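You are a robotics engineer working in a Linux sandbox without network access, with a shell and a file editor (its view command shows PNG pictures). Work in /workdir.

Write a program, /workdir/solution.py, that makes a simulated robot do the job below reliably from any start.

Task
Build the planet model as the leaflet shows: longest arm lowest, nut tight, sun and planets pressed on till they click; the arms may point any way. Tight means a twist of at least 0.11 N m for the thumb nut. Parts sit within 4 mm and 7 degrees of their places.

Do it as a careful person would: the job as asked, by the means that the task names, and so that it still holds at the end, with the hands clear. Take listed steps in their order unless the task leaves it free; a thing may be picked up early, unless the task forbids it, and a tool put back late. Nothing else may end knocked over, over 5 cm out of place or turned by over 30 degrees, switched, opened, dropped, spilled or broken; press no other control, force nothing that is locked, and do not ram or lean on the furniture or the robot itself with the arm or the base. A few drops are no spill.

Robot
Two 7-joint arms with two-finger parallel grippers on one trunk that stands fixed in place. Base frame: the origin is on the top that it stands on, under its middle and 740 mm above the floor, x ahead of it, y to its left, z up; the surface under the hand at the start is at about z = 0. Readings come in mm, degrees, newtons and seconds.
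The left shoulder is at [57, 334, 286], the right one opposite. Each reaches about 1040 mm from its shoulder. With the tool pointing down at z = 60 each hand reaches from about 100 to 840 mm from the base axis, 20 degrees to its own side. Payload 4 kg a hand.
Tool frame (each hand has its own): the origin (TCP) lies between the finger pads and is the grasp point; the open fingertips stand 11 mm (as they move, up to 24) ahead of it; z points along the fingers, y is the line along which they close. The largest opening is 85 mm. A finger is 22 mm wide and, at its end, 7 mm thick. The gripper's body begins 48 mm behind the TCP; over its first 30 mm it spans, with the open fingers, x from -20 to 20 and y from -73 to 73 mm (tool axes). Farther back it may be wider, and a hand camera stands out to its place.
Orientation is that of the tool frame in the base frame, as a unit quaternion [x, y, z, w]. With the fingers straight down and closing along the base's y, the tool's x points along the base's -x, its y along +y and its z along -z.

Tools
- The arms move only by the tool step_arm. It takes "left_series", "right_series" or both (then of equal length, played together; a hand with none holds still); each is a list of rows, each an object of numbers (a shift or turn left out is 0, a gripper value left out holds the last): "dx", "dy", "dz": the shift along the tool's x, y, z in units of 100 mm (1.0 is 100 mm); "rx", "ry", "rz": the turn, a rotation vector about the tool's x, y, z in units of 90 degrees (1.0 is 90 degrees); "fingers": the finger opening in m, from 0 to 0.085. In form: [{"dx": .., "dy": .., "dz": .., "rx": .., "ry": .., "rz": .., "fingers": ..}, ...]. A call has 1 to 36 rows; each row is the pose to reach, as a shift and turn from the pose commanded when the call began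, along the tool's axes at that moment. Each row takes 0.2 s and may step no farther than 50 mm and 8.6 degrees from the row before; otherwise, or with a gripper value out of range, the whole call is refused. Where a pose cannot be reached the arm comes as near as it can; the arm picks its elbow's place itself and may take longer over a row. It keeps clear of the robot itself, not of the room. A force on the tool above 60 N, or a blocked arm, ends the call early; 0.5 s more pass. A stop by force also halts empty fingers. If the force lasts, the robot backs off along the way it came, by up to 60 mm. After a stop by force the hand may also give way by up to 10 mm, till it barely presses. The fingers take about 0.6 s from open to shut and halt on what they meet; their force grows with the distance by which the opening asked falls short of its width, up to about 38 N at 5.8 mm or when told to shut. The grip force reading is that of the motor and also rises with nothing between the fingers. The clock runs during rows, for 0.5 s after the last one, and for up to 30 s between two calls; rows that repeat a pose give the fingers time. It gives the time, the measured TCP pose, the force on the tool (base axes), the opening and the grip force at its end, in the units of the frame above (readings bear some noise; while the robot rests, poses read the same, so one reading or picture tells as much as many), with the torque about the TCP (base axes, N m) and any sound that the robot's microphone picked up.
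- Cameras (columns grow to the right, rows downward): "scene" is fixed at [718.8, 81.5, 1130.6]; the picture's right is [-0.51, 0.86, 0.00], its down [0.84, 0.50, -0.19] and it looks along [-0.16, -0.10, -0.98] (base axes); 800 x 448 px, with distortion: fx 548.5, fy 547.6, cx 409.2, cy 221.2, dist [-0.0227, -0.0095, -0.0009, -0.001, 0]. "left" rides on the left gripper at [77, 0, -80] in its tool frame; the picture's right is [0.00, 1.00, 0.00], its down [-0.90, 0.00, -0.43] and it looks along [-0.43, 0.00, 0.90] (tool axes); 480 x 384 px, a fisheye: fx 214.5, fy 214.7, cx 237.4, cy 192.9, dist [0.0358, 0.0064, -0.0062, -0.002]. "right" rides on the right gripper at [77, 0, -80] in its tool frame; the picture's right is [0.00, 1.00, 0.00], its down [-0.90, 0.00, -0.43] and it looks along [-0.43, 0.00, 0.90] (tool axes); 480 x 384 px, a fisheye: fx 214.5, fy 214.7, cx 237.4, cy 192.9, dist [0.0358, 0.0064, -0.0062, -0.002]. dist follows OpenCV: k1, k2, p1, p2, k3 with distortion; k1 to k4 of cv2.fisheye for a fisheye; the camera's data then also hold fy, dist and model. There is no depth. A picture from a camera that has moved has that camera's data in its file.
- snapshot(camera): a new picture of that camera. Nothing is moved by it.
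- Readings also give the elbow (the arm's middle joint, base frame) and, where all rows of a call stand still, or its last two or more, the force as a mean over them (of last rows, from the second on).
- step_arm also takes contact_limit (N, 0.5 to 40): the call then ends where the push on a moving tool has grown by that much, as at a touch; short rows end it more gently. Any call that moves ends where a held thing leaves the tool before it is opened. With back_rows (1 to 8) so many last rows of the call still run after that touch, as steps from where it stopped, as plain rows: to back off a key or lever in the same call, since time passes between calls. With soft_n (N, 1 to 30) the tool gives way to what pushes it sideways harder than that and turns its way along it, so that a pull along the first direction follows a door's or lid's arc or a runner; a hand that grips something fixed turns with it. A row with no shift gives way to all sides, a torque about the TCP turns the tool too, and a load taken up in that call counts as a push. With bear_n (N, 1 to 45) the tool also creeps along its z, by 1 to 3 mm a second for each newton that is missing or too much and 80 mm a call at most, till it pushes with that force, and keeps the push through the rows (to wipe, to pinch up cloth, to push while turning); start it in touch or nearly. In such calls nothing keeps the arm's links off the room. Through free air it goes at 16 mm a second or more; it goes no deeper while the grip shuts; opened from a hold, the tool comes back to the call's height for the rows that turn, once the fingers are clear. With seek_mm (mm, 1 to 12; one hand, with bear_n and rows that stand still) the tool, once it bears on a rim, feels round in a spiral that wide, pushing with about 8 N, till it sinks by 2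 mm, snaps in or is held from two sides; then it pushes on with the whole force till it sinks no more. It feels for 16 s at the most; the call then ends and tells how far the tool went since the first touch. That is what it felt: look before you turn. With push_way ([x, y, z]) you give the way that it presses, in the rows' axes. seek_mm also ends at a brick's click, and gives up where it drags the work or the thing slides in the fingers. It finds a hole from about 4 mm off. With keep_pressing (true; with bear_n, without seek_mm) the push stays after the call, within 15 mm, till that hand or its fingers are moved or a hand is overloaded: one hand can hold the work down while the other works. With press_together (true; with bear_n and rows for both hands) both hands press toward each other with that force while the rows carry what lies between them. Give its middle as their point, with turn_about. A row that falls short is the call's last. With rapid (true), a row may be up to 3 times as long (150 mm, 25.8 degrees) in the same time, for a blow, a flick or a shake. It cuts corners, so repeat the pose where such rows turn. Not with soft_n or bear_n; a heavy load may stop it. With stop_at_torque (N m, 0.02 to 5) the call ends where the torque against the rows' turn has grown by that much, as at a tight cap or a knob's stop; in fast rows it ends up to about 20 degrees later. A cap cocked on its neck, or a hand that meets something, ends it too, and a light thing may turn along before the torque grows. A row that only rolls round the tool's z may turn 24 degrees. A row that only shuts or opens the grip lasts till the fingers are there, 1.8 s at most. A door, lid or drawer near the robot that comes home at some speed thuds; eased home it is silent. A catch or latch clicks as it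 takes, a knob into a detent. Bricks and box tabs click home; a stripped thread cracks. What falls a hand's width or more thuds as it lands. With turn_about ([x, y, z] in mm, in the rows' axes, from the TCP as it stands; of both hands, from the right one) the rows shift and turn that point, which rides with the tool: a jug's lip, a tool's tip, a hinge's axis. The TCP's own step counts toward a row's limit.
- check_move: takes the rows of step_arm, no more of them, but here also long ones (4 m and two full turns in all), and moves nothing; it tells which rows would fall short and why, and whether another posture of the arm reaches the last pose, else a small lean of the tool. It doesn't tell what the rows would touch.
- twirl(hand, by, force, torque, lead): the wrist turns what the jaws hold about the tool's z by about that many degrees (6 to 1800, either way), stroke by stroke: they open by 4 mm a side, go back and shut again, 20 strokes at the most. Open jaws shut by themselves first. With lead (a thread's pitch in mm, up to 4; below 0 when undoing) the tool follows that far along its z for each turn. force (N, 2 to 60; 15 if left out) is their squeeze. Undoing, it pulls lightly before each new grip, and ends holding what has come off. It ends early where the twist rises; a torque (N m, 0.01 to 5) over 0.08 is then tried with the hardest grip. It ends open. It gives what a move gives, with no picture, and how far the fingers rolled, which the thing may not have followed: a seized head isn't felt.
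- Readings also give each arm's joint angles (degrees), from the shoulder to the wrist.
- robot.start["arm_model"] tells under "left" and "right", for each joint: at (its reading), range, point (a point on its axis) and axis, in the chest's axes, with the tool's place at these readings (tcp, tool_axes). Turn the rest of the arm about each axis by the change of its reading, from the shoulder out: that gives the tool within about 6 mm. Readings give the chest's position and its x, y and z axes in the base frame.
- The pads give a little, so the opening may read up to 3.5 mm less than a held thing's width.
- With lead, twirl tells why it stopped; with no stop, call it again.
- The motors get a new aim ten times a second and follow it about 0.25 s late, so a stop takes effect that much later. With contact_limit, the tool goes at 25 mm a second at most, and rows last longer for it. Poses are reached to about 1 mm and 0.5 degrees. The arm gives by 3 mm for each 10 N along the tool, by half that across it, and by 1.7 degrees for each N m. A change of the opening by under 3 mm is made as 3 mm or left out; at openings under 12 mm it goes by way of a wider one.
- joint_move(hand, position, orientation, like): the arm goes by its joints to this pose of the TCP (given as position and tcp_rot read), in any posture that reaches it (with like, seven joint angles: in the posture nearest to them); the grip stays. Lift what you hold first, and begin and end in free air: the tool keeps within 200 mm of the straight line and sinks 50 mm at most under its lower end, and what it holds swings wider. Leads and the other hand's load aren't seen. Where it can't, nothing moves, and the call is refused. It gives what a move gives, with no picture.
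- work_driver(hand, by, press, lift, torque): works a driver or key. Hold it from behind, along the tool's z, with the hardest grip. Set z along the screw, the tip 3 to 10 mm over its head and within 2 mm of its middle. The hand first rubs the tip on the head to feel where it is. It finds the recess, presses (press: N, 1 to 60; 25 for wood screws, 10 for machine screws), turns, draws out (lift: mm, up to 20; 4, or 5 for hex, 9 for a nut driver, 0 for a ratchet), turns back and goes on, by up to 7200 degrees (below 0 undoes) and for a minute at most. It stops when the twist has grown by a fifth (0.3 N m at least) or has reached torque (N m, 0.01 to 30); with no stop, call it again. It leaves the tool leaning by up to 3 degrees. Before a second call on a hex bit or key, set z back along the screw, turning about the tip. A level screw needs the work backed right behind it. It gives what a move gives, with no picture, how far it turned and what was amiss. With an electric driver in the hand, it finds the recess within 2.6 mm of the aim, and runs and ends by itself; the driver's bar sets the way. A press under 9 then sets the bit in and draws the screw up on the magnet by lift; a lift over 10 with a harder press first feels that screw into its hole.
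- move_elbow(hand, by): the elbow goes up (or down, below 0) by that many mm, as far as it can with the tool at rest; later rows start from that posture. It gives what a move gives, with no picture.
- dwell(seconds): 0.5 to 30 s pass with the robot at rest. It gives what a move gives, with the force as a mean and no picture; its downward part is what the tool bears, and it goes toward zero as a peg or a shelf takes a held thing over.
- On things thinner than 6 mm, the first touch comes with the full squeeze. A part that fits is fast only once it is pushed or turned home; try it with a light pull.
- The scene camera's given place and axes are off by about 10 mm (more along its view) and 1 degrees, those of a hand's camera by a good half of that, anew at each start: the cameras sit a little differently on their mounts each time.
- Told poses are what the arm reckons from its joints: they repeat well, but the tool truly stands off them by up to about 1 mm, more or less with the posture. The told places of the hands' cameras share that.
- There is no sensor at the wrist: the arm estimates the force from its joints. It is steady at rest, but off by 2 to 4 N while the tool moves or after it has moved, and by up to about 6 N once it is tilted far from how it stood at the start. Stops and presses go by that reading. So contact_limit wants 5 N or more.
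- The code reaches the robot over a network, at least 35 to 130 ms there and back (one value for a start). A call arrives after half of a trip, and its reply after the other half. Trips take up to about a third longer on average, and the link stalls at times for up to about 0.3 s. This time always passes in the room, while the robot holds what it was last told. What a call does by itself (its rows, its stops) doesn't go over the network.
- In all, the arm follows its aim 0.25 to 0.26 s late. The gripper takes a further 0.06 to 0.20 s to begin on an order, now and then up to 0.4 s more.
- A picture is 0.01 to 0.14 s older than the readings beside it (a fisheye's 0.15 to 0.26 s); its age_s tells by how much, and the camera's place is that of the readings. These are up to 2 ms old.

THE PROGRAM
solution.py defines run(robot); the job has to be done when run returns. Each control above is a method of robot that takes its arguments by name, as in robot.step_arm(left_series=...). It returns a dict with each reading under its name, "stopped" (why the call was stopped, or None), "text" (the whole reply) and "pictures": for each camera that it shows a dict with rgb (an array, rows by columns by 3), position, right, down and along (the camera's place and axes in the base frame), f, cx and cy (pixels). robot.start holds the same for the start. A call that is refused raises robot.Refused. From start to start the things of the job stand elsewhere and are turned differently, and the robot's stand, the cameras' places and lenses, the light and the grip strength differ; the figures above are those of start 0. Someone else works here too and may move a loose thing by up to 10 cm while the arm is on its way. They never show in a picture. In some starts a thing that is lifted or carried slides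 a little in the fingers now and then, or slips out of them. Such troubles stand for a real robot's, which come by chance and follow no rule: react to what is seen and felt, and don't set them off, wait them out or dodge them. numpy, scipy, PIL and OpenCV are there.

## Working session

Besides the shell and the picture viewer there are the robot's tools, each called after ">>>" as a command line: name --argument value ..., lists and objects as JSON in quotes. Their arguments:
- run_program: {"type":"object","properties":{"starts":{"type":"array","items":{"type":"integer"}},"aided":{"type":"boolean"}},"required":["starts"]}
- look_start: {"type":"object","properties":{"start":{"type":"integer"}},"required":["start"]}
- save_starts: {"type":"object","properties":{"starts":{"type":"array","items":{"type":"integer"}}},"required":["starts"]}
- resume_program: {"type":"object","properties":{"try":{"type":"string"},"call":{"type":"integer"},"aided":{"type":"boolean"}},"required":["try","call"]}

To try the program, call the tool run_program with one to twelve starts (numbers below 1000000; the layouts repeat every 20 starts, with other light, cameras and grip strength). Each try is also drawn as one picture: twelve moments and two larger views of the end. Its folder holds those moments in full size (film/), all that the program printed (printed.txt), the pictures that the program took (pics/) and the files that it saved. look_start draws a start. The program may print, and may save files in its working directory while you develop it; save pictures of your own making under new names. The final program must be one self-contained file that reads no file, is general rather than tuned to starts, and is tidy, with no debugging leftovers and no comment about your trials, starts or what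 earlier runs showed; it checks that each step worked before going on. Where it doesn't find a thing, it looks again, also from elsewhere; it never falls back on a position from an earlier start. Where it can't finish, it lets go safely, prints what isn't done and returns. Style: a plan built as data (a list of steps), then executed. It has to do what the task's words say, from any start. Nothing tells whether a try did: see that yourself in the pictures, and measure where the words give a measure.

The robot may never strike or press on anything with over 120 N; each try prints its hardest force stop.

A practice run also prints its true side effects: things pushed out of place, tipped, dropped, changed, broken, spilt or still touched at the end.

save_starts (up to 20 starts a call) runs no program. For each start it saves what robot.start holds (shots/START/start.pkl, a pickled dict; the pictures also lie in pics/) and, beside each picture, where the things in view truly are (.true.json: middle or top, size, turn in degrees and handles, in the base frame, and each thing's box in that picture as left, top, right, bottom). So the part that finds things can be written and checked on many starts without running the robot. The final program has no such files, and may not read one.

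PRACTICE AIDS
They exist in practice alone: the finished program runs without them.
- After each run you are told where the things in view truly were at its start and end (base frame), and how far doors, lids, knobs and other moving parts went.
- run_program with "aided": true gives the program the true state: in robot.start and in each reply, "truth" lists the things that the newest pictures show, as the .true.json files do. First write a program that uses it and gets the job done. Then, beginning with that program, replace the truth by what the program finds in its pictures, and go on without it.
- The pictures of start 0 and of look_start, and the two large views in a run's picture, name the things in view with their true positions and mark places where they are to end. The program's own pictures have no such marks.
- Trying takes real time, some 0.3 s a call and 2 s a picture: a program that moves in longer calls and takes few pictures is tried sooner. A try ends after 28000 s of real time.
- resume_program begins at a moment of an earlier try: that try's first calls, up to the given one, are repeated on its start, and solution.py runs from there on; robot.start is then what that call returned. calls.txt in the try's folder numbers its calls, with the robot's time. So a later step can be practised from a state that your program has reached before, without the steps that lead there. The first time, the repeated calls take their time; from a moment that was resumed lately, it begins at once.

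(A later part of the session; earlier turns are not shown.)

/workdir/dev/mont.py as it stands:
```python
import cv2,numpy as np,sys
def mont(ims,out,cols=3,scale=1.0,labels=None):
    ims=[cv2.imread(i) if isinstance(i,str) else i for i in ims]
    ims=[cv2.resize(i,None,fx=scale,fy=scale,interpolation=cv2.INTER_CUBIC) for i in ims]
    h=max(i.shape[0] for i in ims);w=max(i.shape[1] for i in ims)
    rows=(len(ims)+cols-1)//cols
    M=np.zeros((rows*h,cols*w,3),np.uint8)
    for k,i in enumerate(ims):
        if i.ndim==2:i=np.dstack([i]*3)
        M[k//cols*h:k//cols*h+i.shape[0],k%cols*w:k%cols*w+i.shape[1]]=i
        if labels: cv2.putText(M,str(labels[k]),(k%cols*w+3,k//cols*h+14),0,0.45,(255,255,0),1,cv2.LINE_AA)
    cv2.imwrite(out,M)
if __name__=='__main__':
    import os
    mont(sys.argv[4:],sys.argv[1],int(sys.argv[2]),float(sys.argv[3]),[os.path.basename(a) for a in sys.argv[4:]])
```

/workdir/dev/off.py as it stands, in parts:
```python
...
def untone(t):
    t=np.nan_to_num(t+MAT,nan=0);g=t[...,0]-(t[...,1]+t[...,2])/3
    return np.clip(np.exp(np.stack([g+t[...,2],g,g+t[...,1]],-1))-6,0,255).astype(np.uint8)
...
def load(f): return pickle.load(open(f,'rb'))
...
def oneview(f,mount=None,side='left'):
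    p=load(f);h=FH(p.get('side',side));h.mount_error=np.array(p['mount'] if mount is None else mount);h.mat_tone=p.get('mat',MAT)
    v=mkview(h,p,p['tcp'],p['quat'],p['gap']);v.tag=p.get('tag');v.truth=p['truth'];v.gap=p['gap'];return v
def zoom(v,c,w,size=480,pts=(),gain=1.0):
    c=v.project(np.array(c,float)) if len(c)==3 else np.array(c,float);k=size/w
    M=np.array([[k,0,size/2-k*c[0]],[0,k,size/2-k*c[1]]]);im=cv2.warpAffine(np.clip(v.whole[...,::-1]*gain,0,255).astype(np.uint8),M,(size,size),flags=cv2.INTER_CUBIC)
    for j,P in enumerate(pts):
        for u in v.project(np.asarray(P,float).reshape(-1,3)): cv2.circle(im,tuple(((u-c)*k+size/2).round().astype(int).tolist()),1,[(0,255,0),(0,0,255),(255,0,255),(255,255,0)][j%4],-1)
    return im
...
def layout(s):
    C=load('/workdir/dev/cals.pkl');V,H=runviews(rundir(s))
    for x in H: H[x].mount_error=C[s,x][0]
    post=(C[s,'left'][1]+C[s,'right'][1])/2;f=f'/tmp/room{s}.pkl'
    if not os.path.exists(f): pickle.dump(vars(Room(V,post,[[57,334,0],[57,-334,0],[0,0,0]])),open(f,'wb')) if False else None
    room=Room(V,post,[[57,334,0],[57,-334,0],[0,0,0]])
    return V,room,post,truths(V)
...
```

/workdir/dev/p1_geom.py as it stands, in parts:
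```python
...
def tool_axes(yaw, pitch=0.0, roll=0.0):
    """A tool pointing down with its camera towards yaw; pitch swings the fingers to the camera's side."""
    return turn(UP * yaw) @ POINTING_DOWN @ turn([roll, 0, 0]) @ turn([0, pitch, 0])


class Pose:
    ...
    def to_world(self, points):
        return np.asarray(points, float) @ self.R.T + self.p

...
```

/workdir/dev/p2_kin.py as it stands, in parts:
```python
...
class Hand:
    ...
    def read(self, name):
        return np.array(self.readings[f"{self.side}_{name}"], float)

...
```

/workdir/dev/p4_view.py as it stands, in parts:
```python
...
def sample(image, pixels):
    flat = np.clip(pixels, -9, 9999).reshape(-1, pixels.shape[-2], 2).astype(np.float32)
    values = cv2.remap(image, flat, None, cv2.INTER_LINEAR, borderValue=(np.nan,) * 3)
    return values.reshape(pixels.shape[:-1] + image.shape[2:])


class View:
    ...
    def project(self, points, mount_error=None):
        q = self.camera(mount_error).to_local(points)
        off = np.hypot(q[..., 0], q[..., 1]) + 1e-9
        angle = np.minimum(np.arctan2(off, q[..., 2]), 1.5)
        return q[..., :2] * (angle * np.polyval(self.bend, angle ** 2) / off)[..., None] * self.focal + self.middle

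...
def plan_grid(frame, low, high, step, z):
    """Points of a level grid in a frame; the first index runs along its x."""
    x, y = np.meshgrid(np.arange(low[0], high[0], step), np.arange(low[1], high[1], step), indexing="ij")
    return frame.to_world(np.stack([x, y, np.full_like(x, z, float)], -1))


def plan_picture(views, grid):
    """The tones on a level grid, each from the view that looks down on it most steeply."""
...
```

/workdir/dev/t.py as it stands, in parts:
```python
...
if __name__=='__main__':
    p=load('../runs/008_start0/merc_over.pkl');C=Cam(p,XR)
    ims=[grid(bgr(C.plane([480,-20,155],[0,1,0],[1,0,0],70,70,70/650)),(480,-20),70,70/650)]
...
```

```bash
cd /workdir && ls runs; for d in runs/00[5-9]* runs/01[0-2]*; do echo == $d; cut -c1-200 $d/printed.txt | head -24; done 2>/dev/null | head -150
```

```text
002_start0
003_start0
004_start0
005_start0
006_start0
007_start0
008_start0
009_start0
010_start0
011_start0
012_start0
013_start0
014_start0
015_start0
016_start0
017_start0
018_start0
019_start0
020_start0
020_start1
020_start11
020_start4
021_start10
021_start2
021_start3
021_start5
021_start6
021_start7
021_start8
021_start9
022_start12
022_start13
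022_start14
022_start15
022_start16
022_start17
022_start18
022_start19
023_start2
== runs/005_start0
[480.5, -19.6, 199.2] [15.0, 39.6, -38.7, 78.8, 25.1, 70.2, 124.4] [317.9, -268.0, 613.1] None
[501.7, -41.0, 260.2] [17.5, 34.8, -28.7, 71.0, 16.4, 78.0, 89.6] [289.1, -264.1, 633.0] None
[480.3, 10.1, 189.6] [29.4, 38.2, -17.1, 75.8, 11.4, 67.8, 42.6] [288.0, -208.0, 618.1] None
[480.4, -20.1, 220.0] [28.6, 24.0, -8.6, 95.2, 1.6, 46.2, 7.8] [212.0, -253.0, 671.1] None
[480.1, -19.7, 190.2] [38.8, 34.3, 4.1, 80.9, -2.6, 64.9, -34.3] [247.9, -186.1, 633.1] None
[440.4, -19.9, 200.5] [65.9, 21.8, 19.7, 107.7, 19.4, 36.5, -62.8] [130.0, -188.1, 676.1] None
[480.1, -20.1, 219.5] [31.5, 42.3, -0.4, 62.1, -7.5, 88.3, -30.8] [304.0, -186.2, 597.0] None
[480.2, -20.1, 279.8] [43.2, 30.6, 12.4, 70.6, -6.6, 79.6, -76.3] [220.9, -187.0, 647.0] None
[480.2, -19.8, 189.8] [49.2, 35.2, 22.0, 81.4, -13.7, 66.1, -115.2] [223.9, -148.8, 628.1] None
[536.7, -40.8, 200.0] [33.9, 38.4, 5.0, 71.3, -3.1, 70.5, -49.2] [280.0, -188.0, 614.9] None
t_merc [640.5, -85.1, 59.7] [22.9, 56.9, 0.5, 60.9, -0.5, 62.3, -21.6] [386.9, -197.9, 516.0] None
t_mars [590.0, -359.7, 89.6] [-3.1, 42.7, 0.6, 85.8, -0.5, 51.7, 4.6] [345.0, -351.0, 595.0] None
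t_jup [530.0, -180.4, 79.9] [16.9, 39.8, -0.8, 94.6, 0.6, 45.7, -17.2] [319.0, -256.9, 609.0] None
t_sat [440.3, -430.2, 79.9] [-13.1, 30.7, 2.7, 114.6, -2.4, 35.0, 18.1] [268.0, -384.0, 647.9] None
[479.9, -20.0, 199.8] [15.0, 46.5, -50.9, 72.8, 35.4, 76.5, 115.3] [353.1, 258.9, 578.9] None
[501.3, -40.9, 259.9] [17.3, 50.2, -59.7, 57.4, 41.5, 91.1, 161.1] [368.0, 243.1, 559.0] None
!! ['left hand out of reach, approached as far as the arm can: row 6 (row 6: joint 6, 7 at its end (1 is at the shoulder); short by 14.0 mm and 7.0 degrees)', "left joints allow a turn about the tool'
[482.5, 1.6, 201.0] [9.3, 80.7, -116.2, 75.5, 87.1, 117.5, 175.2] [471.0, 278.0, 358.9] None
!! ['left hand out of reach, approached as far as the arm can: row 1 (row 1: joint 6, 7 at its end (1 is at the shoulder); short by 4.0 mm and 7.0 degrees)', "left joints allow a turn about the tool's
[481.2, 1.1, 200.9] [9.3, 80.6, -116.1, 75.6, 86.9, 117.4, 175.5] [471.2, 278.0, 360.0] None
!! ['left hand out of reach, approached as far as the arm can: row 1 (row 1: joint 6, 7 at its end (1 is at the shoulder); short by 2.0 mm and 7.0 degrees)', "left joints allow a turn about the tool's
[480.8, 2.1, 201.0] [9.1, 80.6, -116.1, 75.9, 86.8, 117.4, 175.3] [471.0, 279.1, 360.1] None
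!! ['left hand out of reach, approached as far as the arm can: row 1 (row 1: joint 6, 7 at its end (1 is at the shoulder); short by 3.0 mm and 7.0 degrees)', "left joints allow a turn about the tool's
[479.5, 1.7, 200.6] [9.3, 80.5, -115.9, 76.3, 86.9, 117.4, 175.4] [471.0, 277.0, 360.8] None
== runs/006_start0
table before t=34.5 p=[ 521.8 -479.3   37.3] F=[-0.6  0.7 -1.4] M=[ 0.06 -0.07  0.18] gap=0.0 g=30.4 
table t=36.9 p=[ 521.1 -479.4   23.9] F=[-0.7  1.5  1.6] M=[-0.12  0.02  0.2 ] gap=0.0 g=30.3 ["stopped in row 9 (right hand): the force on the tool changed by as much as was asked; the commanded pose
table dwell t=38.0 p=[ 521.3 -479.5   23.9] F=[-0.5  1.4  1.4] M=[-0.12  0.01  0.2 ] gap=0.0 g=30.5 []
board before t=42.1 p=[ 560.6 -109.5   48.7] F=[-0.4  0.6 -1.5] M=[-0.01  0.    0.17] gap=0.0 g=30.6 
board t=45.0 p=[ 560.3 -110.4   31.8] F=[-0.2  1.2  0.4] M=[-0.07  0.14  0.19] gap=0.0 g=30.3 ["stopped in row 12 (right hand): the force on the tool changed by as much as was asked; the commanded pos
board dwell t=46.1 p=[ 560.5 -110.3   31.8] F=[0.1 1.5 0. ] M=[-0.07  0.12  0.18] gap=0.0 g=30.6 []
dial before t=48.7 p=[479.8 -87.6  70.3] F=[-1.1 -0.4 -1.5] M=[-0.01 -0.29  0.07] gap=0.0 g=30.1 
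dial t=52.0 p=[479.6 -88.2  48.8] F=[0.4 0.6 0.4] M=[0.02 0.36 0.18] gap=0.0 g=30.4 ["stopped in row 14 (right hand): the force on the tool changed by as much as was asked; the commanded pose now lies
dial dwell t=53.1 p=[479.7 -88.2  48.8] F=[ 0.6  0.8 -0.4] M=[0.04 0.32 0.18] gap=0.0 g=30.4 []
post before t=55.2 p=[481.3 -20.6 180.3] F=[-0.1 -0.1 -0.8] M=[0.13 0.08 0.14] gap=0.0 g=30.7 
post t=58.2 p=[480.5 -19.8 163.7] F=[ 0.3 -0.2  0.1] M=[0.09 0.13 0.23] gap=0.0 g=30.8 ["stopped in row 12 (right hand): the force on the tool changed by as much as was asked; the commanded pose now l
post dwell t=59.3 p=[480.6 -19.7 163.7] F=[ 0.6  0.1 -0.5] M=[0.09 0.1  0.24] gap=0.0 g=30.5 []
hub before t=61.8 p=[ 551.9 -171.3   59.7] F=[ 0.4  0.7 -1.1] M=[0.   0.1  0.09] gap=0.0 g=30.2 
hub t=64.9 p=[ 552.6 -170.1   40.9] F=[-0.7  0.   0.4] M=[0.13 0.03 0.18] gap=0.0 g=30.7 ["stopped in row 13 (right hand): the force on the tool changed by as much as was asked; the commanded pose now
hub dwell t=66.0 p=[ 552.8 -170.1   41. ] F=[-0.2  0.1 -0.3] M=[0.14 0.03 0.19] gap=0.0 g=30.2 []
bar before t=70.8 p=[ 552.3 -225.    59.6] F=[ 0.2 -0.2 -1.6] M=[0.28 0.21 0.11] gap=0.0 g=30.4 
bar t=74.1 p=[ 553.6 -225.    38.8] F=[0.8 1.4 1.8] M=[0.03 0.2  0.15] gap=0.0 g=28.0 ["stopped in row 14 (right hand): the force on the tool changed by as much as was asked; the commanded pose now li
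bar dwell t=75.2 p=[ 553.6 -224.9   38.9] F=[0.7 1.6 1.5] M=[0.03 0.19 0.16] gap=0.0 g=28.0 []
pin before t=79.5 p=[ 378.8 -172.6  138.6] F=[-0.2  0.5 -0.2] M=[0.07 0.02 0.02] gap=0.0 g=30.6 
pin t=82.9 p=[ 379.  -173.2  117.7] F=[1.4 0.8 0. ] M=[0.06 0.28 0.16] gap=0.0 g=30.0 ["stopped in row 14 (right hand): the force on the tool changed by as much as was asked; the commanded pose now li
pin dwell t=84.0 p=[ 379.  -173.3  117.7] F=[ 1.3  0.7 -0.6] M=[0.06 0.27 0.16] gap=0.0 g=30.3 []
step 0.3 [-0.3 -0.2 -0.4]
step 0.3 [0.8 0.6 1.1]
step 0.3 [-0.1 -0.1 -0.2]
== runs/007_start0
nep grip t=24.1 p=[ 378.9 -333.3   33.3] F=[ 0.3  0.5 -1.5] M=[0.11 0.08 0.18] gap=12.0 g=37.8 []
nep over t=32.0 p=[475.9  24.8 172. ] F=[ 0.  -0.5 -2.1] M=[ 0.33 -0.04  0.09] gap=12.0 g=38.0  [476.   24.5 171.3]
nep down t=39.2 p=[475.7  24.5  53.2] F=[0.6 1.1 0.5] M=[0.09 0.15 0.22] gap=12.0 g=37.6 ["stopped in row 31 (right hand): the force on the tool changed by as much as was asked; the commanded pose now
ura grip t=52.6 p=[ 436.4 -214.9   32.9] F=[ 0.6  2.1 -1.5] M=[0.15 0.2  0.14] gap=12.0 g=37.5 []
ura over t=58.1 p=[464.2 -62.1 170.9] F=[-0.1  0.  -3.4] M=[ 0.18 -0.03  0.13] gap=12.0 g=37.8  [464.1 -62.  170.9]
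ura down t=61.5 p=[464.5 -62.  124.6] F=[ 1.6  0.1 -3. ] M=[ 0.37 -0.02  0.19] gap=12.0 g=37.5 ["stopped in row 14 (right hand): the force on the tool changed by as much as was asked; the commanded po
sat grip t=71.7 p=[ 457.5 -455.5   33.3] F=[-1.  -0.3 -0.4] M=[ 0.15 -0.07  0.13] gap=12.0 g=37.8 []
sat over t=80.3 p=[484.  -64.7 171.8] F=[ 0.2  1.1 -2.8] M=[-0.12  0.06  0.06] gap=12.0 g=38.0  [484.1 -64.8 171.3]
sat down t=86.3 p=[484.6 -64.7  70.9] F=[0.6 0.7 0.4] M=[-0.09  0.14  0.28] gap=12.0 g=37.7 ["stopped in row 26 (right hand): the force on the tool changed by as much as was asked; the commanded pose 
jup grip t=93.7 p=[ 552.6 -215.8   33.6] F=[ 0.   0.7 -1. ] M=[-0.02  0.15  0.06] gap=12.0 g=38.2 []
jup over t=100.0 p=[505.4 -56.5 171.7] F=[ 0.8  0.2 -2.5] M=[0.03 0.17 0.1 ] gap=12.0 g=37.7  [505.7 -57.3 171.6]
jup down t=105.8 p=[505.9 -57.   80.4] F=[ 0.4  0.8 -0.3] M=[-0.11  0.19  0.14] gap=12.0 g=37.5 ["stopped in row 24 (right hand): the force on the tool changed by as much as was asked; the commanded p
mars grip t=117.2 p=[ 610.9 -333.1   34.2] F=[ 0.2  0.6 -0.9] M=[ 0.17  0.15 -0.01] gap=12.0 g=37.8 []
mars over t=124.6 p=[435.6 -17.6 171.2] F=[-0.2  0.2 -2.1] M=[ 0.03 -0.01 -0.05] gap=12.0 g=37.4  [435.6 -18.6 172.2]
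mars down t=130.0 p=[435.5 -18.6  90. ] F=[-0.6  0.4  1.2] M=[0.11 0.11 0.32] gap=12.0 g=37.9 ["stopped in row 22 (right hand): the force on the tool changed by as much as was asked; the commanded pos
earth grip t=141.1 p=[358.9 207.1  32.7] F=[-0.2 -1.   0.1] M=[ 0.16 -0.07 -0.11] gap=12.0 g=37.4 []
earth over t=149.0 p=[448.2   6.  170.9] F=[ 0.6  0.4 -1.1] M=[ 0.09  0.   -0.09] gap=12.0 g=37.6  [448.8   6.2 170.7]
earth down t=153.9 p=[449.1   6.2  97.6] F=[-1.7  0.7  1.3] M=[-0.12 -0.31 -0.13] gap=12.0 g=37.5 ["stopped in row 20 (left hand): the force on the tool changed by as much as was asked; the commanded 
ven grip t=168.7 p=[371.9 361.5  30.2] F=[-0.8  1.3  0.3] M=[-0.26 -0.16 -0.15] gap=50.1 g=37.9 []
ven over t=176.9 p=[480.5 -19.4 168.6] F=[-1.5 -0.7 -1.7] M=[ 0.16 -0.37  0.01] gap=50.1 g=38.0  [480.3 -19.4 168.2]
ven down t=181.2 p=[479.9 -19.9 104.1] F=[-0.9 -0.1  1.4] M=[-0.22 -0.07 -0.08] gap=50.1 g=38.2 ["stopped in row 17 (left hand): the force on the tool changed by as much as was asked; the commanded po
Traceback (most recent call last):
== runs/008_start0
grip t=194.6 p=[660.7 -95.5  29.8] F=[2.  1.5 0.3] M=[ 0.04 -0.1   0.11] gap=50.1 g=37.1 []
merc over t=202.9 p=[480.6 -20.1 170.6] F=[ 0.9  0.6 -2.4] M=[-0.08  0.31  0.  ] gap=50.1 g=37.2  [480.6 -19.4 170.6]
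merc down t=204.4 p=[481.2 -19.6 163.6] F=[ 0.1 -0.3  0.1] M=[0.01 0.19 0.09] gap=50.1 g=37.2 ["stopped in row 5 (right hand): the force on the tool changed by as much as was asked; the commanded pose
Traceback (most recent call last):
  File "solution.py", line 296, in run
    H.move(up(H),Pose(at_height(t.p,215),t.R),t.shifted(UP*40),gap=40);shot(H,'col_pre')
    ~~~~~~^^^^^^^^^^^^^^^^^^^^^^^^^^^^^^^^^^^^^^^^^^^^^^^^^^^^^^^^^^^^
  File "solution.py", line 235, in move
    raise Trouble(f"the {self.side} hand did not get there: {reply['stopped'] or 'out of reach'}")
<run_path>.Trouble: the left hand did not get there: stopped in row 19 (left hand): the arm was blocked; the commanded pose is now the measured one
== runs/009_start0
grip t=195.2 p=[661.2 -95.8  29.5] F=[2.  0.7 0.3] M=[ 0.13 -0.1   0.06] gap=50.1 g=37.7 []
merc over t=203.3 p=[477.9 -19.6 169.2] F=[-0.3  0.5 -3.5] M=[0.11 0.14 0.11] gap=50.1 g=37.5  [478.1 -19.6 170.4]
merc down t=206.9 p=[477.6 -19.4 114.8] F=[-3.5  1.1  3.2] M=[ 0.23 -0.01  0.19] gap=50.1 g=37.9 [] [478.1 -19.6 115.4]
col t=220.9 p=[518.5 382.2  27.6] F=[-0.8  0.7 -0.1] M=[-0.18 -0.2  -0.02] gap=40.5 g=0.0 []
t=222.1 p=[518.4 382.2  27.5] F=[-0.8  0.6 -0.1] M=[-0.19 -0.2  -0.02] gap=20.4 g=37.9 []
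col down t=228.1 p=[555.6 301.7  34.8] F=[0.1 0.9 2.5] M=[-0.03 -0.06 -0.08] gap=20.4 g=37.8 ["stopped in row 4 (left hand): the force on the tool changed by as much as was asked; the commanded pose n
nut t=240.9 p=[626.3 358.6  33.8] F=[-0.9  0.3 -0.1] M=[-0.04 -0.15 -0.12] gap=27.3 g=37.6 []
== runs/010_start0
nut down t=267.1 p=[630.4 260.4  33.9] F=[-1.9  0.6  2.1] M=[-0.07 -0.24 -0.13] gap=27.3 g=37.2 ["stopped in row 6 (left hand): the force on the tool changed by as much as was asked; the commanded pos
col t=285.8 p=[554.9 291.1  33.6] F=[-0.5 -0.1  0. ] M=[ 0.01 -0.21 -0.05] gap=20.7 g=37.5 []
== runs/011_start0
col t=296.9 p=[480.4 -20.2 142.7] F=[-2.  -2.2 -1.1] M=[ 0.06 -0.26  0.02] gap=20.4 g=37.3 []
nut t=306.2 p=[631.3 260.6  36.6] F=[-0.9 -0.2  1. ] M=[ 0.01 -0.17  0.02] gap=27.3 g=38.1 []
nut down t=315.8 p=[479.9 -19.9 167.8] F=[-0.6  0.2  0.5] M=[-0.05 -0.31 -0.16] gap=27.3 g=37.7 ["stopped in row 4 (left hand): the force on the tool changed by as much as was asked; the commanded pos
twirl t=337.2 p=[477.1 -23.1 167.6] F=[-0.1 -0.4  0.9] M=[ 0.12 -0.08  0.04] gap=0.0 g=26.4 ['fingers rolled: 210.0', 'strokes: 2', 'stopped: the grip shut on nothing']
== runs/012_start0
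```

```bash
cd /workdir/dev && ls ../runs/006_start0/*.pkl ../runs/007_start0/*.pkl ../runs/01[3-9]_start0/*.pkl | sed 's/..\/runs\///' | tr '\n' ' '; cat lib0.py | head -40
```

```text
006_start0/cal_left0.pkl 006_start0/cal_left1.pkl 006_start0/cal_left2.pkl 006_start0/cal_left3.pkl 006_start0/cal_left4.pkl 006_start0/cal_right0.pkl 006_start0/cal_right1.pkl 006_start0/cal_right2.pkl 006_start0/cal_right3.pkl 006_start0/cal_right4.pkl 006_start0/envx28.pkl 006_start0/envx85.pkl 006_start0/envy28.pkl 006_start0/envy85.pkl 006_start0/envz.pkl 007_start0/earth_after.pkl 007_start0/earth_down.pkl 007_start0/earth_held.pkl 007_start0/earth_over.pkl 007_start0/earth_pre.pkl 007_start0/jup_after.pkl 007_start0/jup_down.pkl 007_start0/jup_held.pkl 007_start0/jup_over.pkl 007_start0/jup_pre.pkl 007_start0/mars_after.pkl 007_start0/mars_down.pkl 007_start0/mars_held.pkl 007_start0/mars_over.pkl 007_start0/mars_pre.pkl 007_start0/nep_after.pkl 007_start0/nep_down.pkl 007_start0/nep_held.pkl 007_start0/nep_over.pkl 007_start0/nep_pre.pkl 007_start0/sat_after.pkl 007_start0/sat_down.pkl 007_start0/sat_held.pkl 007_start0/sat_over.pkl 007_start0/sat_pre.pkl 007_start0/ura_after.pkl 007_start0/ura_down.pkl 007_start0/ura_held.pkl 007_start0/ura_over.pkl 007_start0/ura_pre.pkl 007_start0/ven_after.pkl 007_start0/ven_down.pkl 007_start0/ven_held.pkl 007_start0/ven_over.pkl 007_start0/ven_pre.pkl 013_start0/top.pkl 013_start0/tw0.pkl 013_start0/tw1.pkl 013_start0/tw2.pkl 015_start0/merc_down.pkl 015_start0/merc_held.pkl 015_start0/merc_high.pkl 015_start0/merc_over.pkl 015_start0/merc_pre.pkl 015_start0/merc_touch.pkl 016_start0/merc_held.pkl 016_start0/merc_own.pkl 016_start0/merc_pre.pkl 016_start0/merc_under.pkl 016_start0/nep_held.pkl 016_start0/nep_own.pkl 016_start0/nep_pre.pkl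 016_start0/nep_under.pkl 016_start0/sat_held.pkl 016_start0/sat_own.pkl 016_start0/sat_pre.pkl 016_start0/sat_under.pkl 016_start0/venus_held.pkl 016_start0/venus_own.pkl 016_start0/venus_pre.pkl 016_start0/venus_under.pkl 017_start0/merc_down.pkl 018_start0/merc_after.pkl 018_start0/merc_down.pkl 018_start0/nep_after.pkl 018_start0/nep_down.pkl 018_start0/nep_held.pkl 018_start0/nep_high.pkl 018_start0/nep_over.pkl 018_start0/nep_pre.pkl 018_start0/venus_after.pkl 018_start0/venus_down.pkl 018_start0/venus_held.pkl 018_start0/venus_high.pkl 018_start0/venus_over.pkl 018_start0/venus_pre.pkl 019_start0/tilt20.pkl 019_start0/tilt40.pkl 019_start0/tilt60.pkl import numpy as np, pickle, os, sys, time
from scipy.spatial.transform import Rotation as Rot
def down(yaw=0.0):
    """tool pointing down; yaw 0: tool x along -x"""
    return (Rot.from_euler('z',yaw,degrees=True)*Rot.from_quat([0,1,0,0])).as_matrix()
def frame(z,x):
    z=np.array(z,float);z/=np.linalg.norm(z);x=np.array(x,float);x-=z*(x@z);x/=np.linalg.norm(x)
    return np.c_[x,np.cross(z,x),z]
class Hand:
    def __init__(s,robot,name):
        s.r=robot;s.n=name;st=robot.start
        s.p=np.array(st[name+'_position'],float);s.R=Rot.from_quat(st[name+'_tcp_rot']).as_matrix();s.last=st
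    def sync(s):
        s.p=np.array(s.last[s.n+'_position'],float);s.R=Rot.from_quat(s.last[s.n+'_tcp_rot']).as_matrix()
    def go(s,p=None,R=None,f=None,step=45,astep=8,hold=0,**kw):
        p=s.p if p is None else np.array(p,float);R=s.R if R is None else R
        while True:
            d=s.R.T@(p-s.p);rv=Rot.from_matrix(s.R.T@R).as_rotvec(degrees=True)
            n=max(1,int(np.ceil(np.linalg.norm(d)/step)),int(np.ceil(np.linalg.norm(rv)/astep)))
            m=min(n,36-hold);rows=[]
            for i in list(range(1,m+1))+[m]*hold:
                a=i/n;row=dict(zip(['dx','dy','dz','rx','ry','rz'],map(float,np.r_[d*a/100,rv*a/90])))
                if f is not None:row['fingers']=f/1000
                rows.append(row)
            s.last=s.r.step_arm(**{s.n+'_series':rows},**kw)
            s.p=s.p+s.R@d*m/n;s.R=s.R@Rot.from_rotvec(rv*m/n,degrees=True).as_matrix()
            if s.last['stopped'] or np.linalg.norm(s.p-s.last[s.n+'_position'])>25 or 'short' in s.last['text']:
                print('!!',[l for l in s.last['text'].split('\n') if not l.startswith(('left_','right_','chest','t:'))]);s.sync();break
            if m==n:break
        return s.last
    def snap(s,tag=None):
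        r=s.r.snapshot(camera=s.n);pic=dict(r['pictures'][s.n]);pic['tcp']=np.array(s.last[s.n+'_position']);pic['quat']=np.array(s.last[s.n+'_tcp_rot']);pic['gap']=s.last[s.n+'_finger_gap'];pic['truth']=r.get('truth')
        if tag: pickle.dump(pic,open(f'{tag}.pkl','wb'))
        return pic,r
CAMP=np.array([77,0,-80.]);CAMR=np.c_[[0,1,0],[-0.9026,0,-0.4305],[-0.4305,0,0.9026]]
def campose(c,target,dn):
    """tool pose with camera at c looking at target, picture-down about dn"""
    a=np.array(target,float)-c;a/=np.linalg.norm(a);d=np.array(dn,float);d-=a*(d@a);d/=np.linalg.norm(d)
    R=np.c_[np.cross(d,a),d,a]@CAMR.T
    return np.array(c)-R@CAMP,R
```

```bash
cd /workdir/dev && cat > t1.py <<'E'
exec(open('off.py').read())
C=load('cals.pkl');R='/workdir/runs/'
def ov(f,side): return oneview(R+f,C[0,side][0],side)
v=ov('006_start0/envy28.pkl','right');T=Pose([450,100,330],tool_axes(-90))
im=cv2.resize(np.clip(v.whole[...,::-1]*1.5,0,255).astype(np.uint8),None,fx=2,fy=2)
v2=ov('006_start0/envx28.pkl','right');T2=Pose([450,100,330],tool_axes(0))
x,z=np.meshgrid(np.arange(-70,130,0.4),np.arange(-200,40,0.4));a=np.nan_to_num(sample(v2.whole,v2.project(T2.to_world(np.stack([x,0*x+15,z],-1)))));a=np.clip(a[...,::-1]*1.7,0,255).astype(np.uint8).copy();a[::50,::3]=(0,255,0);a[::3,25::50]=(0,255,0)
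ims=[a]+[cv2.resize(ov(f,s).whole[...,::-1].astype(np.uint8),None,fx=1.1,fy=1.1) for f,s in (('007_start0/jup_held.pkl','right'),('007_start0/jup_over.pkl','right'),('007_start0/ven_over.pkl','left'),('018_start0/venus_high.pkl','left'),('007_start0/earth_pre.pkl','left'))]
mont(ims,'/tmp/a.png',3)
E
python3 t1.py
```

```text
(no output)
```

View /tmp/a.png

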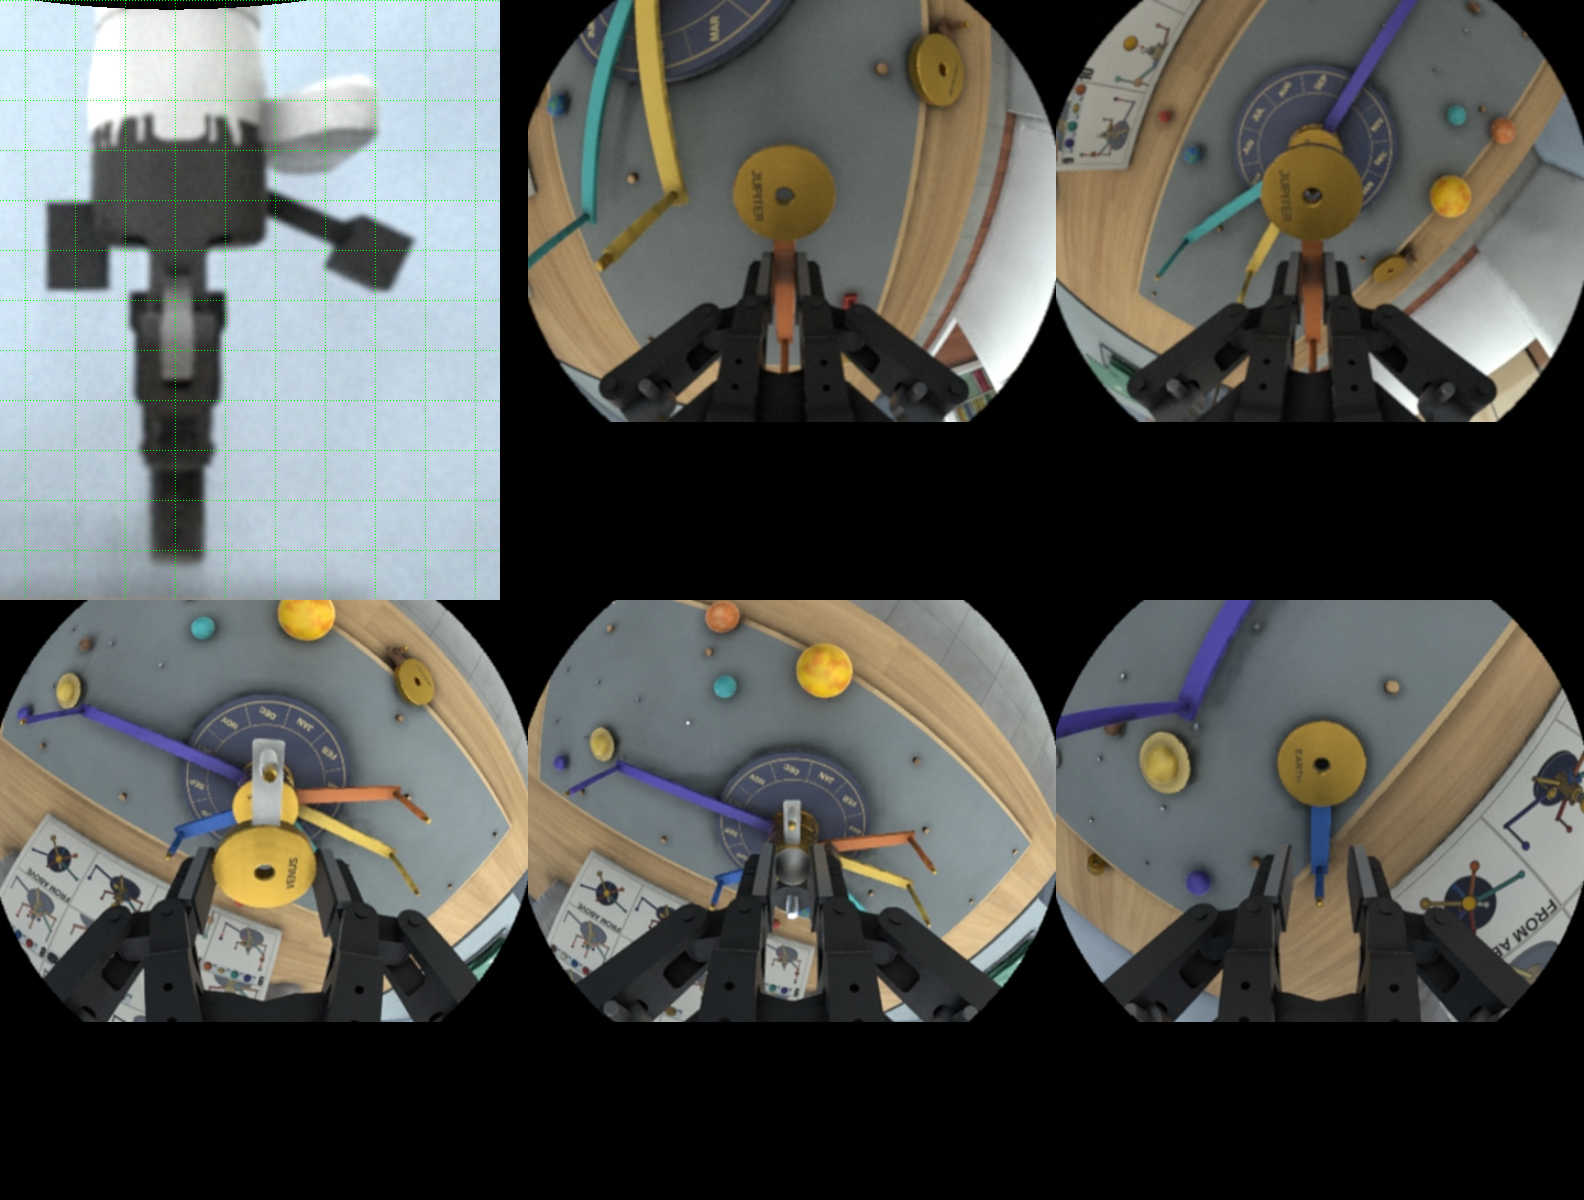

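```bash
cd /workdir/dev && cat > t1.py <<'E'
exec(open('off.py').read())
C=load('cals.pkl');R='/workdir/runs/'
def ov(f,side): return oneview(R+f,C[0,side][0],side)
ims=[]
for f,s,c,w in (('007_start0/ven_over.pkl','left',(243,185),130),('007_start0/earth_pre.pkl','left',(243,245),80),('018_start0/venus_high.pkl','left',(243,225),100),('018_start0/nep_high.pkl','left',(243,210),120),('018_start0/nep_over.pkl','left',(243,250),90),('015_start0/merc_high.pkl','left',(243,230),120),('007_start0/jup_held.pkl','right',(100,210),110),('018_start0/nep_after.pkl','left',(243,240),120)):
    ims.append(zoom(ov(f,s),c,w,390,gain=1.4))
mont(ims,'/tmp/a.png',4)
E
python3 t1.py
```

```text
(no output)
```

View /tmp/a.png

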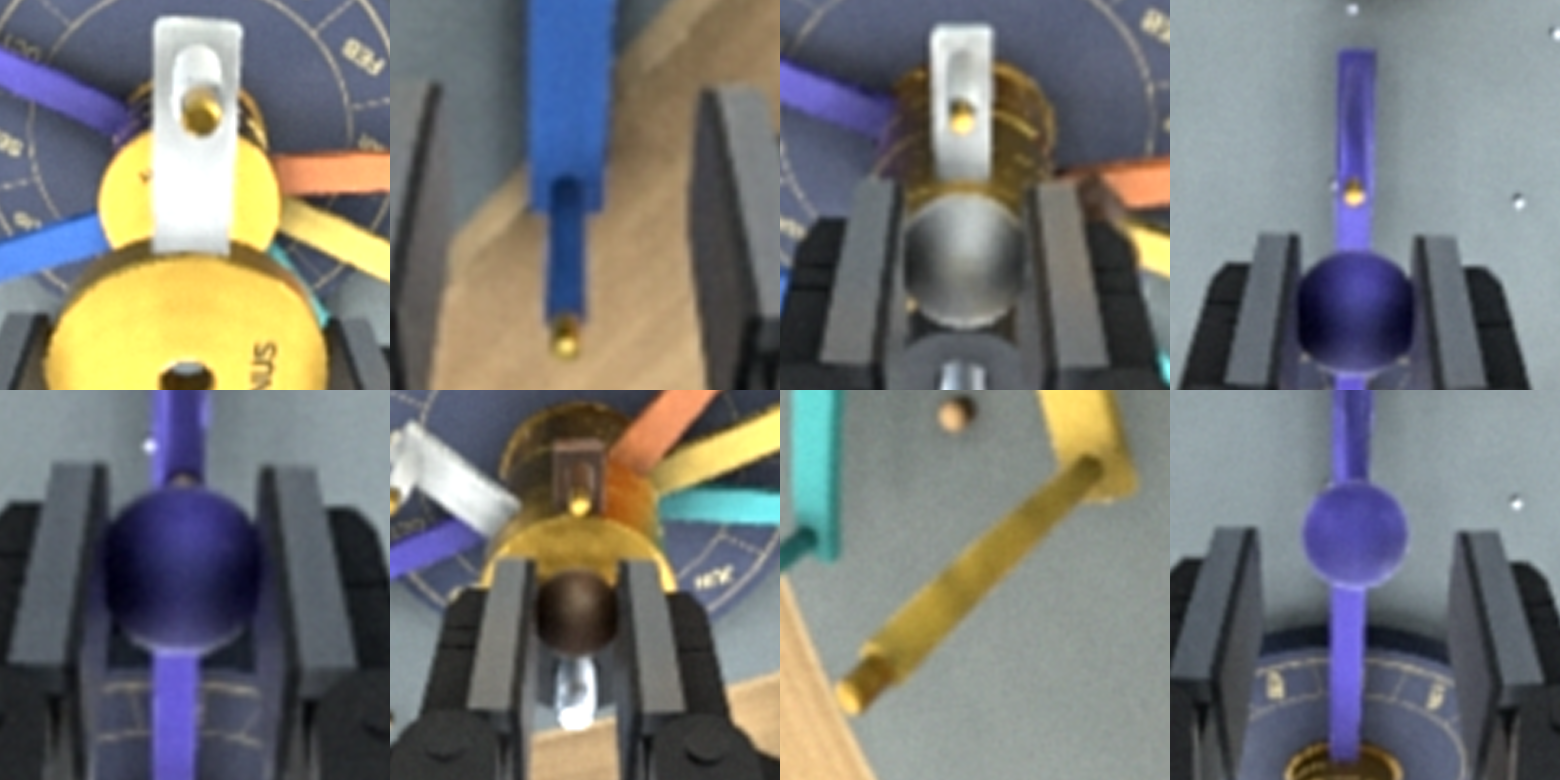

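```bash
cd /workdir/dev && for s in 021_start2 021_start6; do grep -v "view" ../runs/$s/log.txt | sed -E 's/F=\[[^]]*\]//; s/gap=[0-9.]+//; s/\{[^}]*\}//' | cut -c1-150; done; cat > t1.py <<'E'
exec(open('off.py').read())
ims=[]
for s in range(20):
    V,room,post,T=layout(s);pickle.dump((vars(room),post),open(f'/tmp/room{s}.pkl','wb'))
    grid=plan_grid(room.bench,(-330,-40),(240,560),1.5,14);im=untone(plan_picture(V,grid)).copy();ims.append(im)
mont(ims[:12],'/tmp/a.png',4,labels=range(12));mont(ims[12:],'/tmp/b.png',4,labels=range(12,20))
E
python3 t1.py
```

```text
8    l joint_move  p=[420.2 187.5 349.7]   [] [20 10 -2 87  0 83  0] el [134 309 700]
16    r joint_move  p=[ 434.5 -149.1  349.6]   [] [26 14  0 82  0 84  0] el [ 157 -290  693]
21    r step_arm  p=[ 322.8 -452.1  339.1]   [] [ -1  -4  23 104   1  79  -2] el [  36 -335  706]
24    l step_arm  p=[453.1 -38.2 201.8]   [] [ 48  36   8  76  -5  69 -69] el [231 151 626]
27    l step_arm  p=[ 401. -102.  195.]   [] [ 47  38  -9  73   7  69 -16] el [241 145 617]
28    l step_arm  p=[420.8  27.  145.2]   [] [ 33  32 -10  95   6  53  -5] el [249 212 643]
30    l step_arm  p=[543.4  67.4 195.9]   [] [23 38 -9 73  6 69  8] el [300 232 617]
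33    l step_arm  p=[418.6  28.8 175. ]   [] [ 34  18  -8 120   9  18  -8] el [169 265 687]
36    l step_arm  p=[489.8   6.8 201.3]   [] [ 22  39 -28  75  18  70  60] el [306 239 615]
40    l step_arm  p=[289.6 195.4 204.4]   [] [ 16   3 -15 125   1  52  -1] el [ 79 330 706]
42    l step_arm  p=[559.  186.5 206.8]   [] [12 33 -6 80  4 67 -3] el [287 287 638]
45    l step_arm  p=[559.8 400.  204.3]   [] [-7 31  1 83 -1 65  1] el [276 364 645]
47    l step_arm  p=[285.4 396.4 206.4]   [] [-12  -2   4 129   0  53   0] el [ 44 332 706]
50    l step_arm  p=[323.  453.7 340.3]   [] [-16  -3   9 103   1  80   0] el [ 39 330 706]
54    r step_arm  p=[487.2 -52.  201.1]   [] [ 27  33 -10  82   6  66  69] el [ 266 -232  639]
57    r step_arm  p=[ 537.4 -114.1  197. ]   [] [29 34  8 80 -5 66 16] el [ 269 -219  634]
59    r step_arm  p=[417.8 -66.5 144. ]   [] [ 41  29   7 101  -4  50   4] el [ 217 -202  655]
62    r step_arm  p=[406.4  61.9 196. ]   [] [52 34  6 80 -4 66 -9] el [ 212 -147  633]
64    r step_arm  p=[412.8 -67.1 175.1]   [] [ 40  14   4 125  -4  16   3] el [ 143 -268  694]
68    r step_arm  p=[453.1  -4.  202.6]   [] [ 55  34  25  83 -15  67 -60] el [ 200 -142  635]
72    r step_arm  p=[294.6 -62.7 204. ]   [] [ 53  13   5 112  -1  54   1] el [ 123 -256  695]
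74    r step_arm  p=[561.7 -55.8 204.9]   [] [35 40 13 67 -9 73  6] el [ 287 -177  606]
75    r step_arm  p=[ 558.8 -270.9  205.4]   [] [ 19  32  20  84 -12  66  10] el [ 272 -263  643]
78    r step_arm  p=[ 286.  -273.9  205.7]   [] [ 30  -3  15 130   1  52  -1] el [  45 -345  706]
80    r step_arm  p=[ 290. -476.  206.]   [] [  4   3  39 125  -2  53   3] el [  83 -335  706]
83    r step_arm  p=[ 559.2 -483.7  204.9]   [] [  1  36  32  80 -19  70  15] el [ 308 -332  626]
8    l joint_move  p=[477.2 260.7 350.2]   [] [ 8 15 -2 81  1 84 -1] el [170 320 692]
15    r joint_move  p=[366.5 -83.5 349.8]   [] [39 11  1 86  0 83  0] el [ 127 -282  699]
20    r step_arm  p=[ 323.8 -451.7  339.1]   [] [  7  -4  30 104   2  80  -2] el [  37 -339  706]
22    l step_arm  p=[390.   -0.5 202.2]   [] [ 44  27  -1  92   0  61 -74] el [200 202 662]
25    l step_arm  p=[339.9 -61.5 195.4]   [] [ 43  31 -18  89  10  63 -22] el [220 190 649]
26    l step_arm  p=[360.8  66.  145.5]   [] [ 28  25 -18 109  10  47 -10] el [220 251 667]
28    l step_arm  p=[484.3 101.8 196.2]   [] [ 18  30 -16  89   9  62   5] el [262 272 650]
31    l step_arm  p=[358.5  68.1 174.8]   [] [ 27  10 -16 131  12  15 -12] el [129 301 700]
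34    l step_arm  p=[430.6  45.1 201.6]   [] [ 15  31 -35  91  20  64  57] el [271 281 647]
37    l step_arm  p=[309.2 137.4 205.1]   [] [ 18  10 -22 118   4  54  -4] el [127 314 701]
39    l step_arm  p=[464.  283.7 206.5]   [] [  1  20  -7 102   3  58  -2] el [202 334 682]
42    l step_arm  p=[670.7  80.1 207.1]   [] [20 55 -9 37  8 88 -3] el [387 218 526]
44    l step_arm  p=[761.2 240.3 183.4]   [] [ 3 47 -8 62  8 51 -5] el [366 317 575]
47    l step_arm  p=[625.8 434.3 203.6]   [] [-13  41  -5  66   3  73  -2] el [327 398 604]
50    l step_arm  p=[322.9 452.7 339.1]   [] [-24  -3   1 103   0  79   0] el [ 40 327 706]
55    r step_arm  p=[436.1 -18.5 202.2]   [] [35 30 -7 87  4 64 71] el [ 234 -214  651]
58    r step_arm  p=[493.1 -74.7 195.4]   [] [38 32 12 85 -7 64 19] el [ 239 -199  643]
60    r step_arm  p=[369.2 -40.1 145.8]   [] [ 50  26  10 105  -6  49   6] el [ 185 -190  662]
62    r step_arm  p=[344.4  85.5 195.6]   [] [62 32 10 85 -6 64 -7] el [ 170 -137  643]
64    r step_arm  p=[365.3 -45.  176.4]   [] [ 49  12   8 128  -7  15   7] el [ 120 -269  698]
66    r step_arm  p=[396.2  27.  200.8]   [] [ 64  31  28  88 -16  65 -60] el [ 161 -133  644]
69    r step_arm  p=[511.4 -99.4 205.3]   [] [36 32 15 83 -9 66  8] el [ 244 -203  643]
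72    r step_arm  p=[ 348.7 -251.8  206.4]   [] [ 35   6  22 121  -3  53   3] el [ 102 -307  704]
74    r step_arm  p=[158.  -62.2 205.1]   [] [ 63   5  -7 122   1  53  -1] el [  81 -300  705]
80    r step_arm  p=[  10.9 -203.1  313.1]   [] [ 54 -31 -25 122 -13  86  36] el [ -65 -509  646]
85    r step_arm  p=[425.1  11.6 260.9]   [] [48 28  8 78 -4 74 18] el [ 197 -186  657]
90    r step_arm  p=[ 187.1 -413.4  204.1]   [] [ 39 -29  45 141  23  62  10] el [ -91 -463  655]
```

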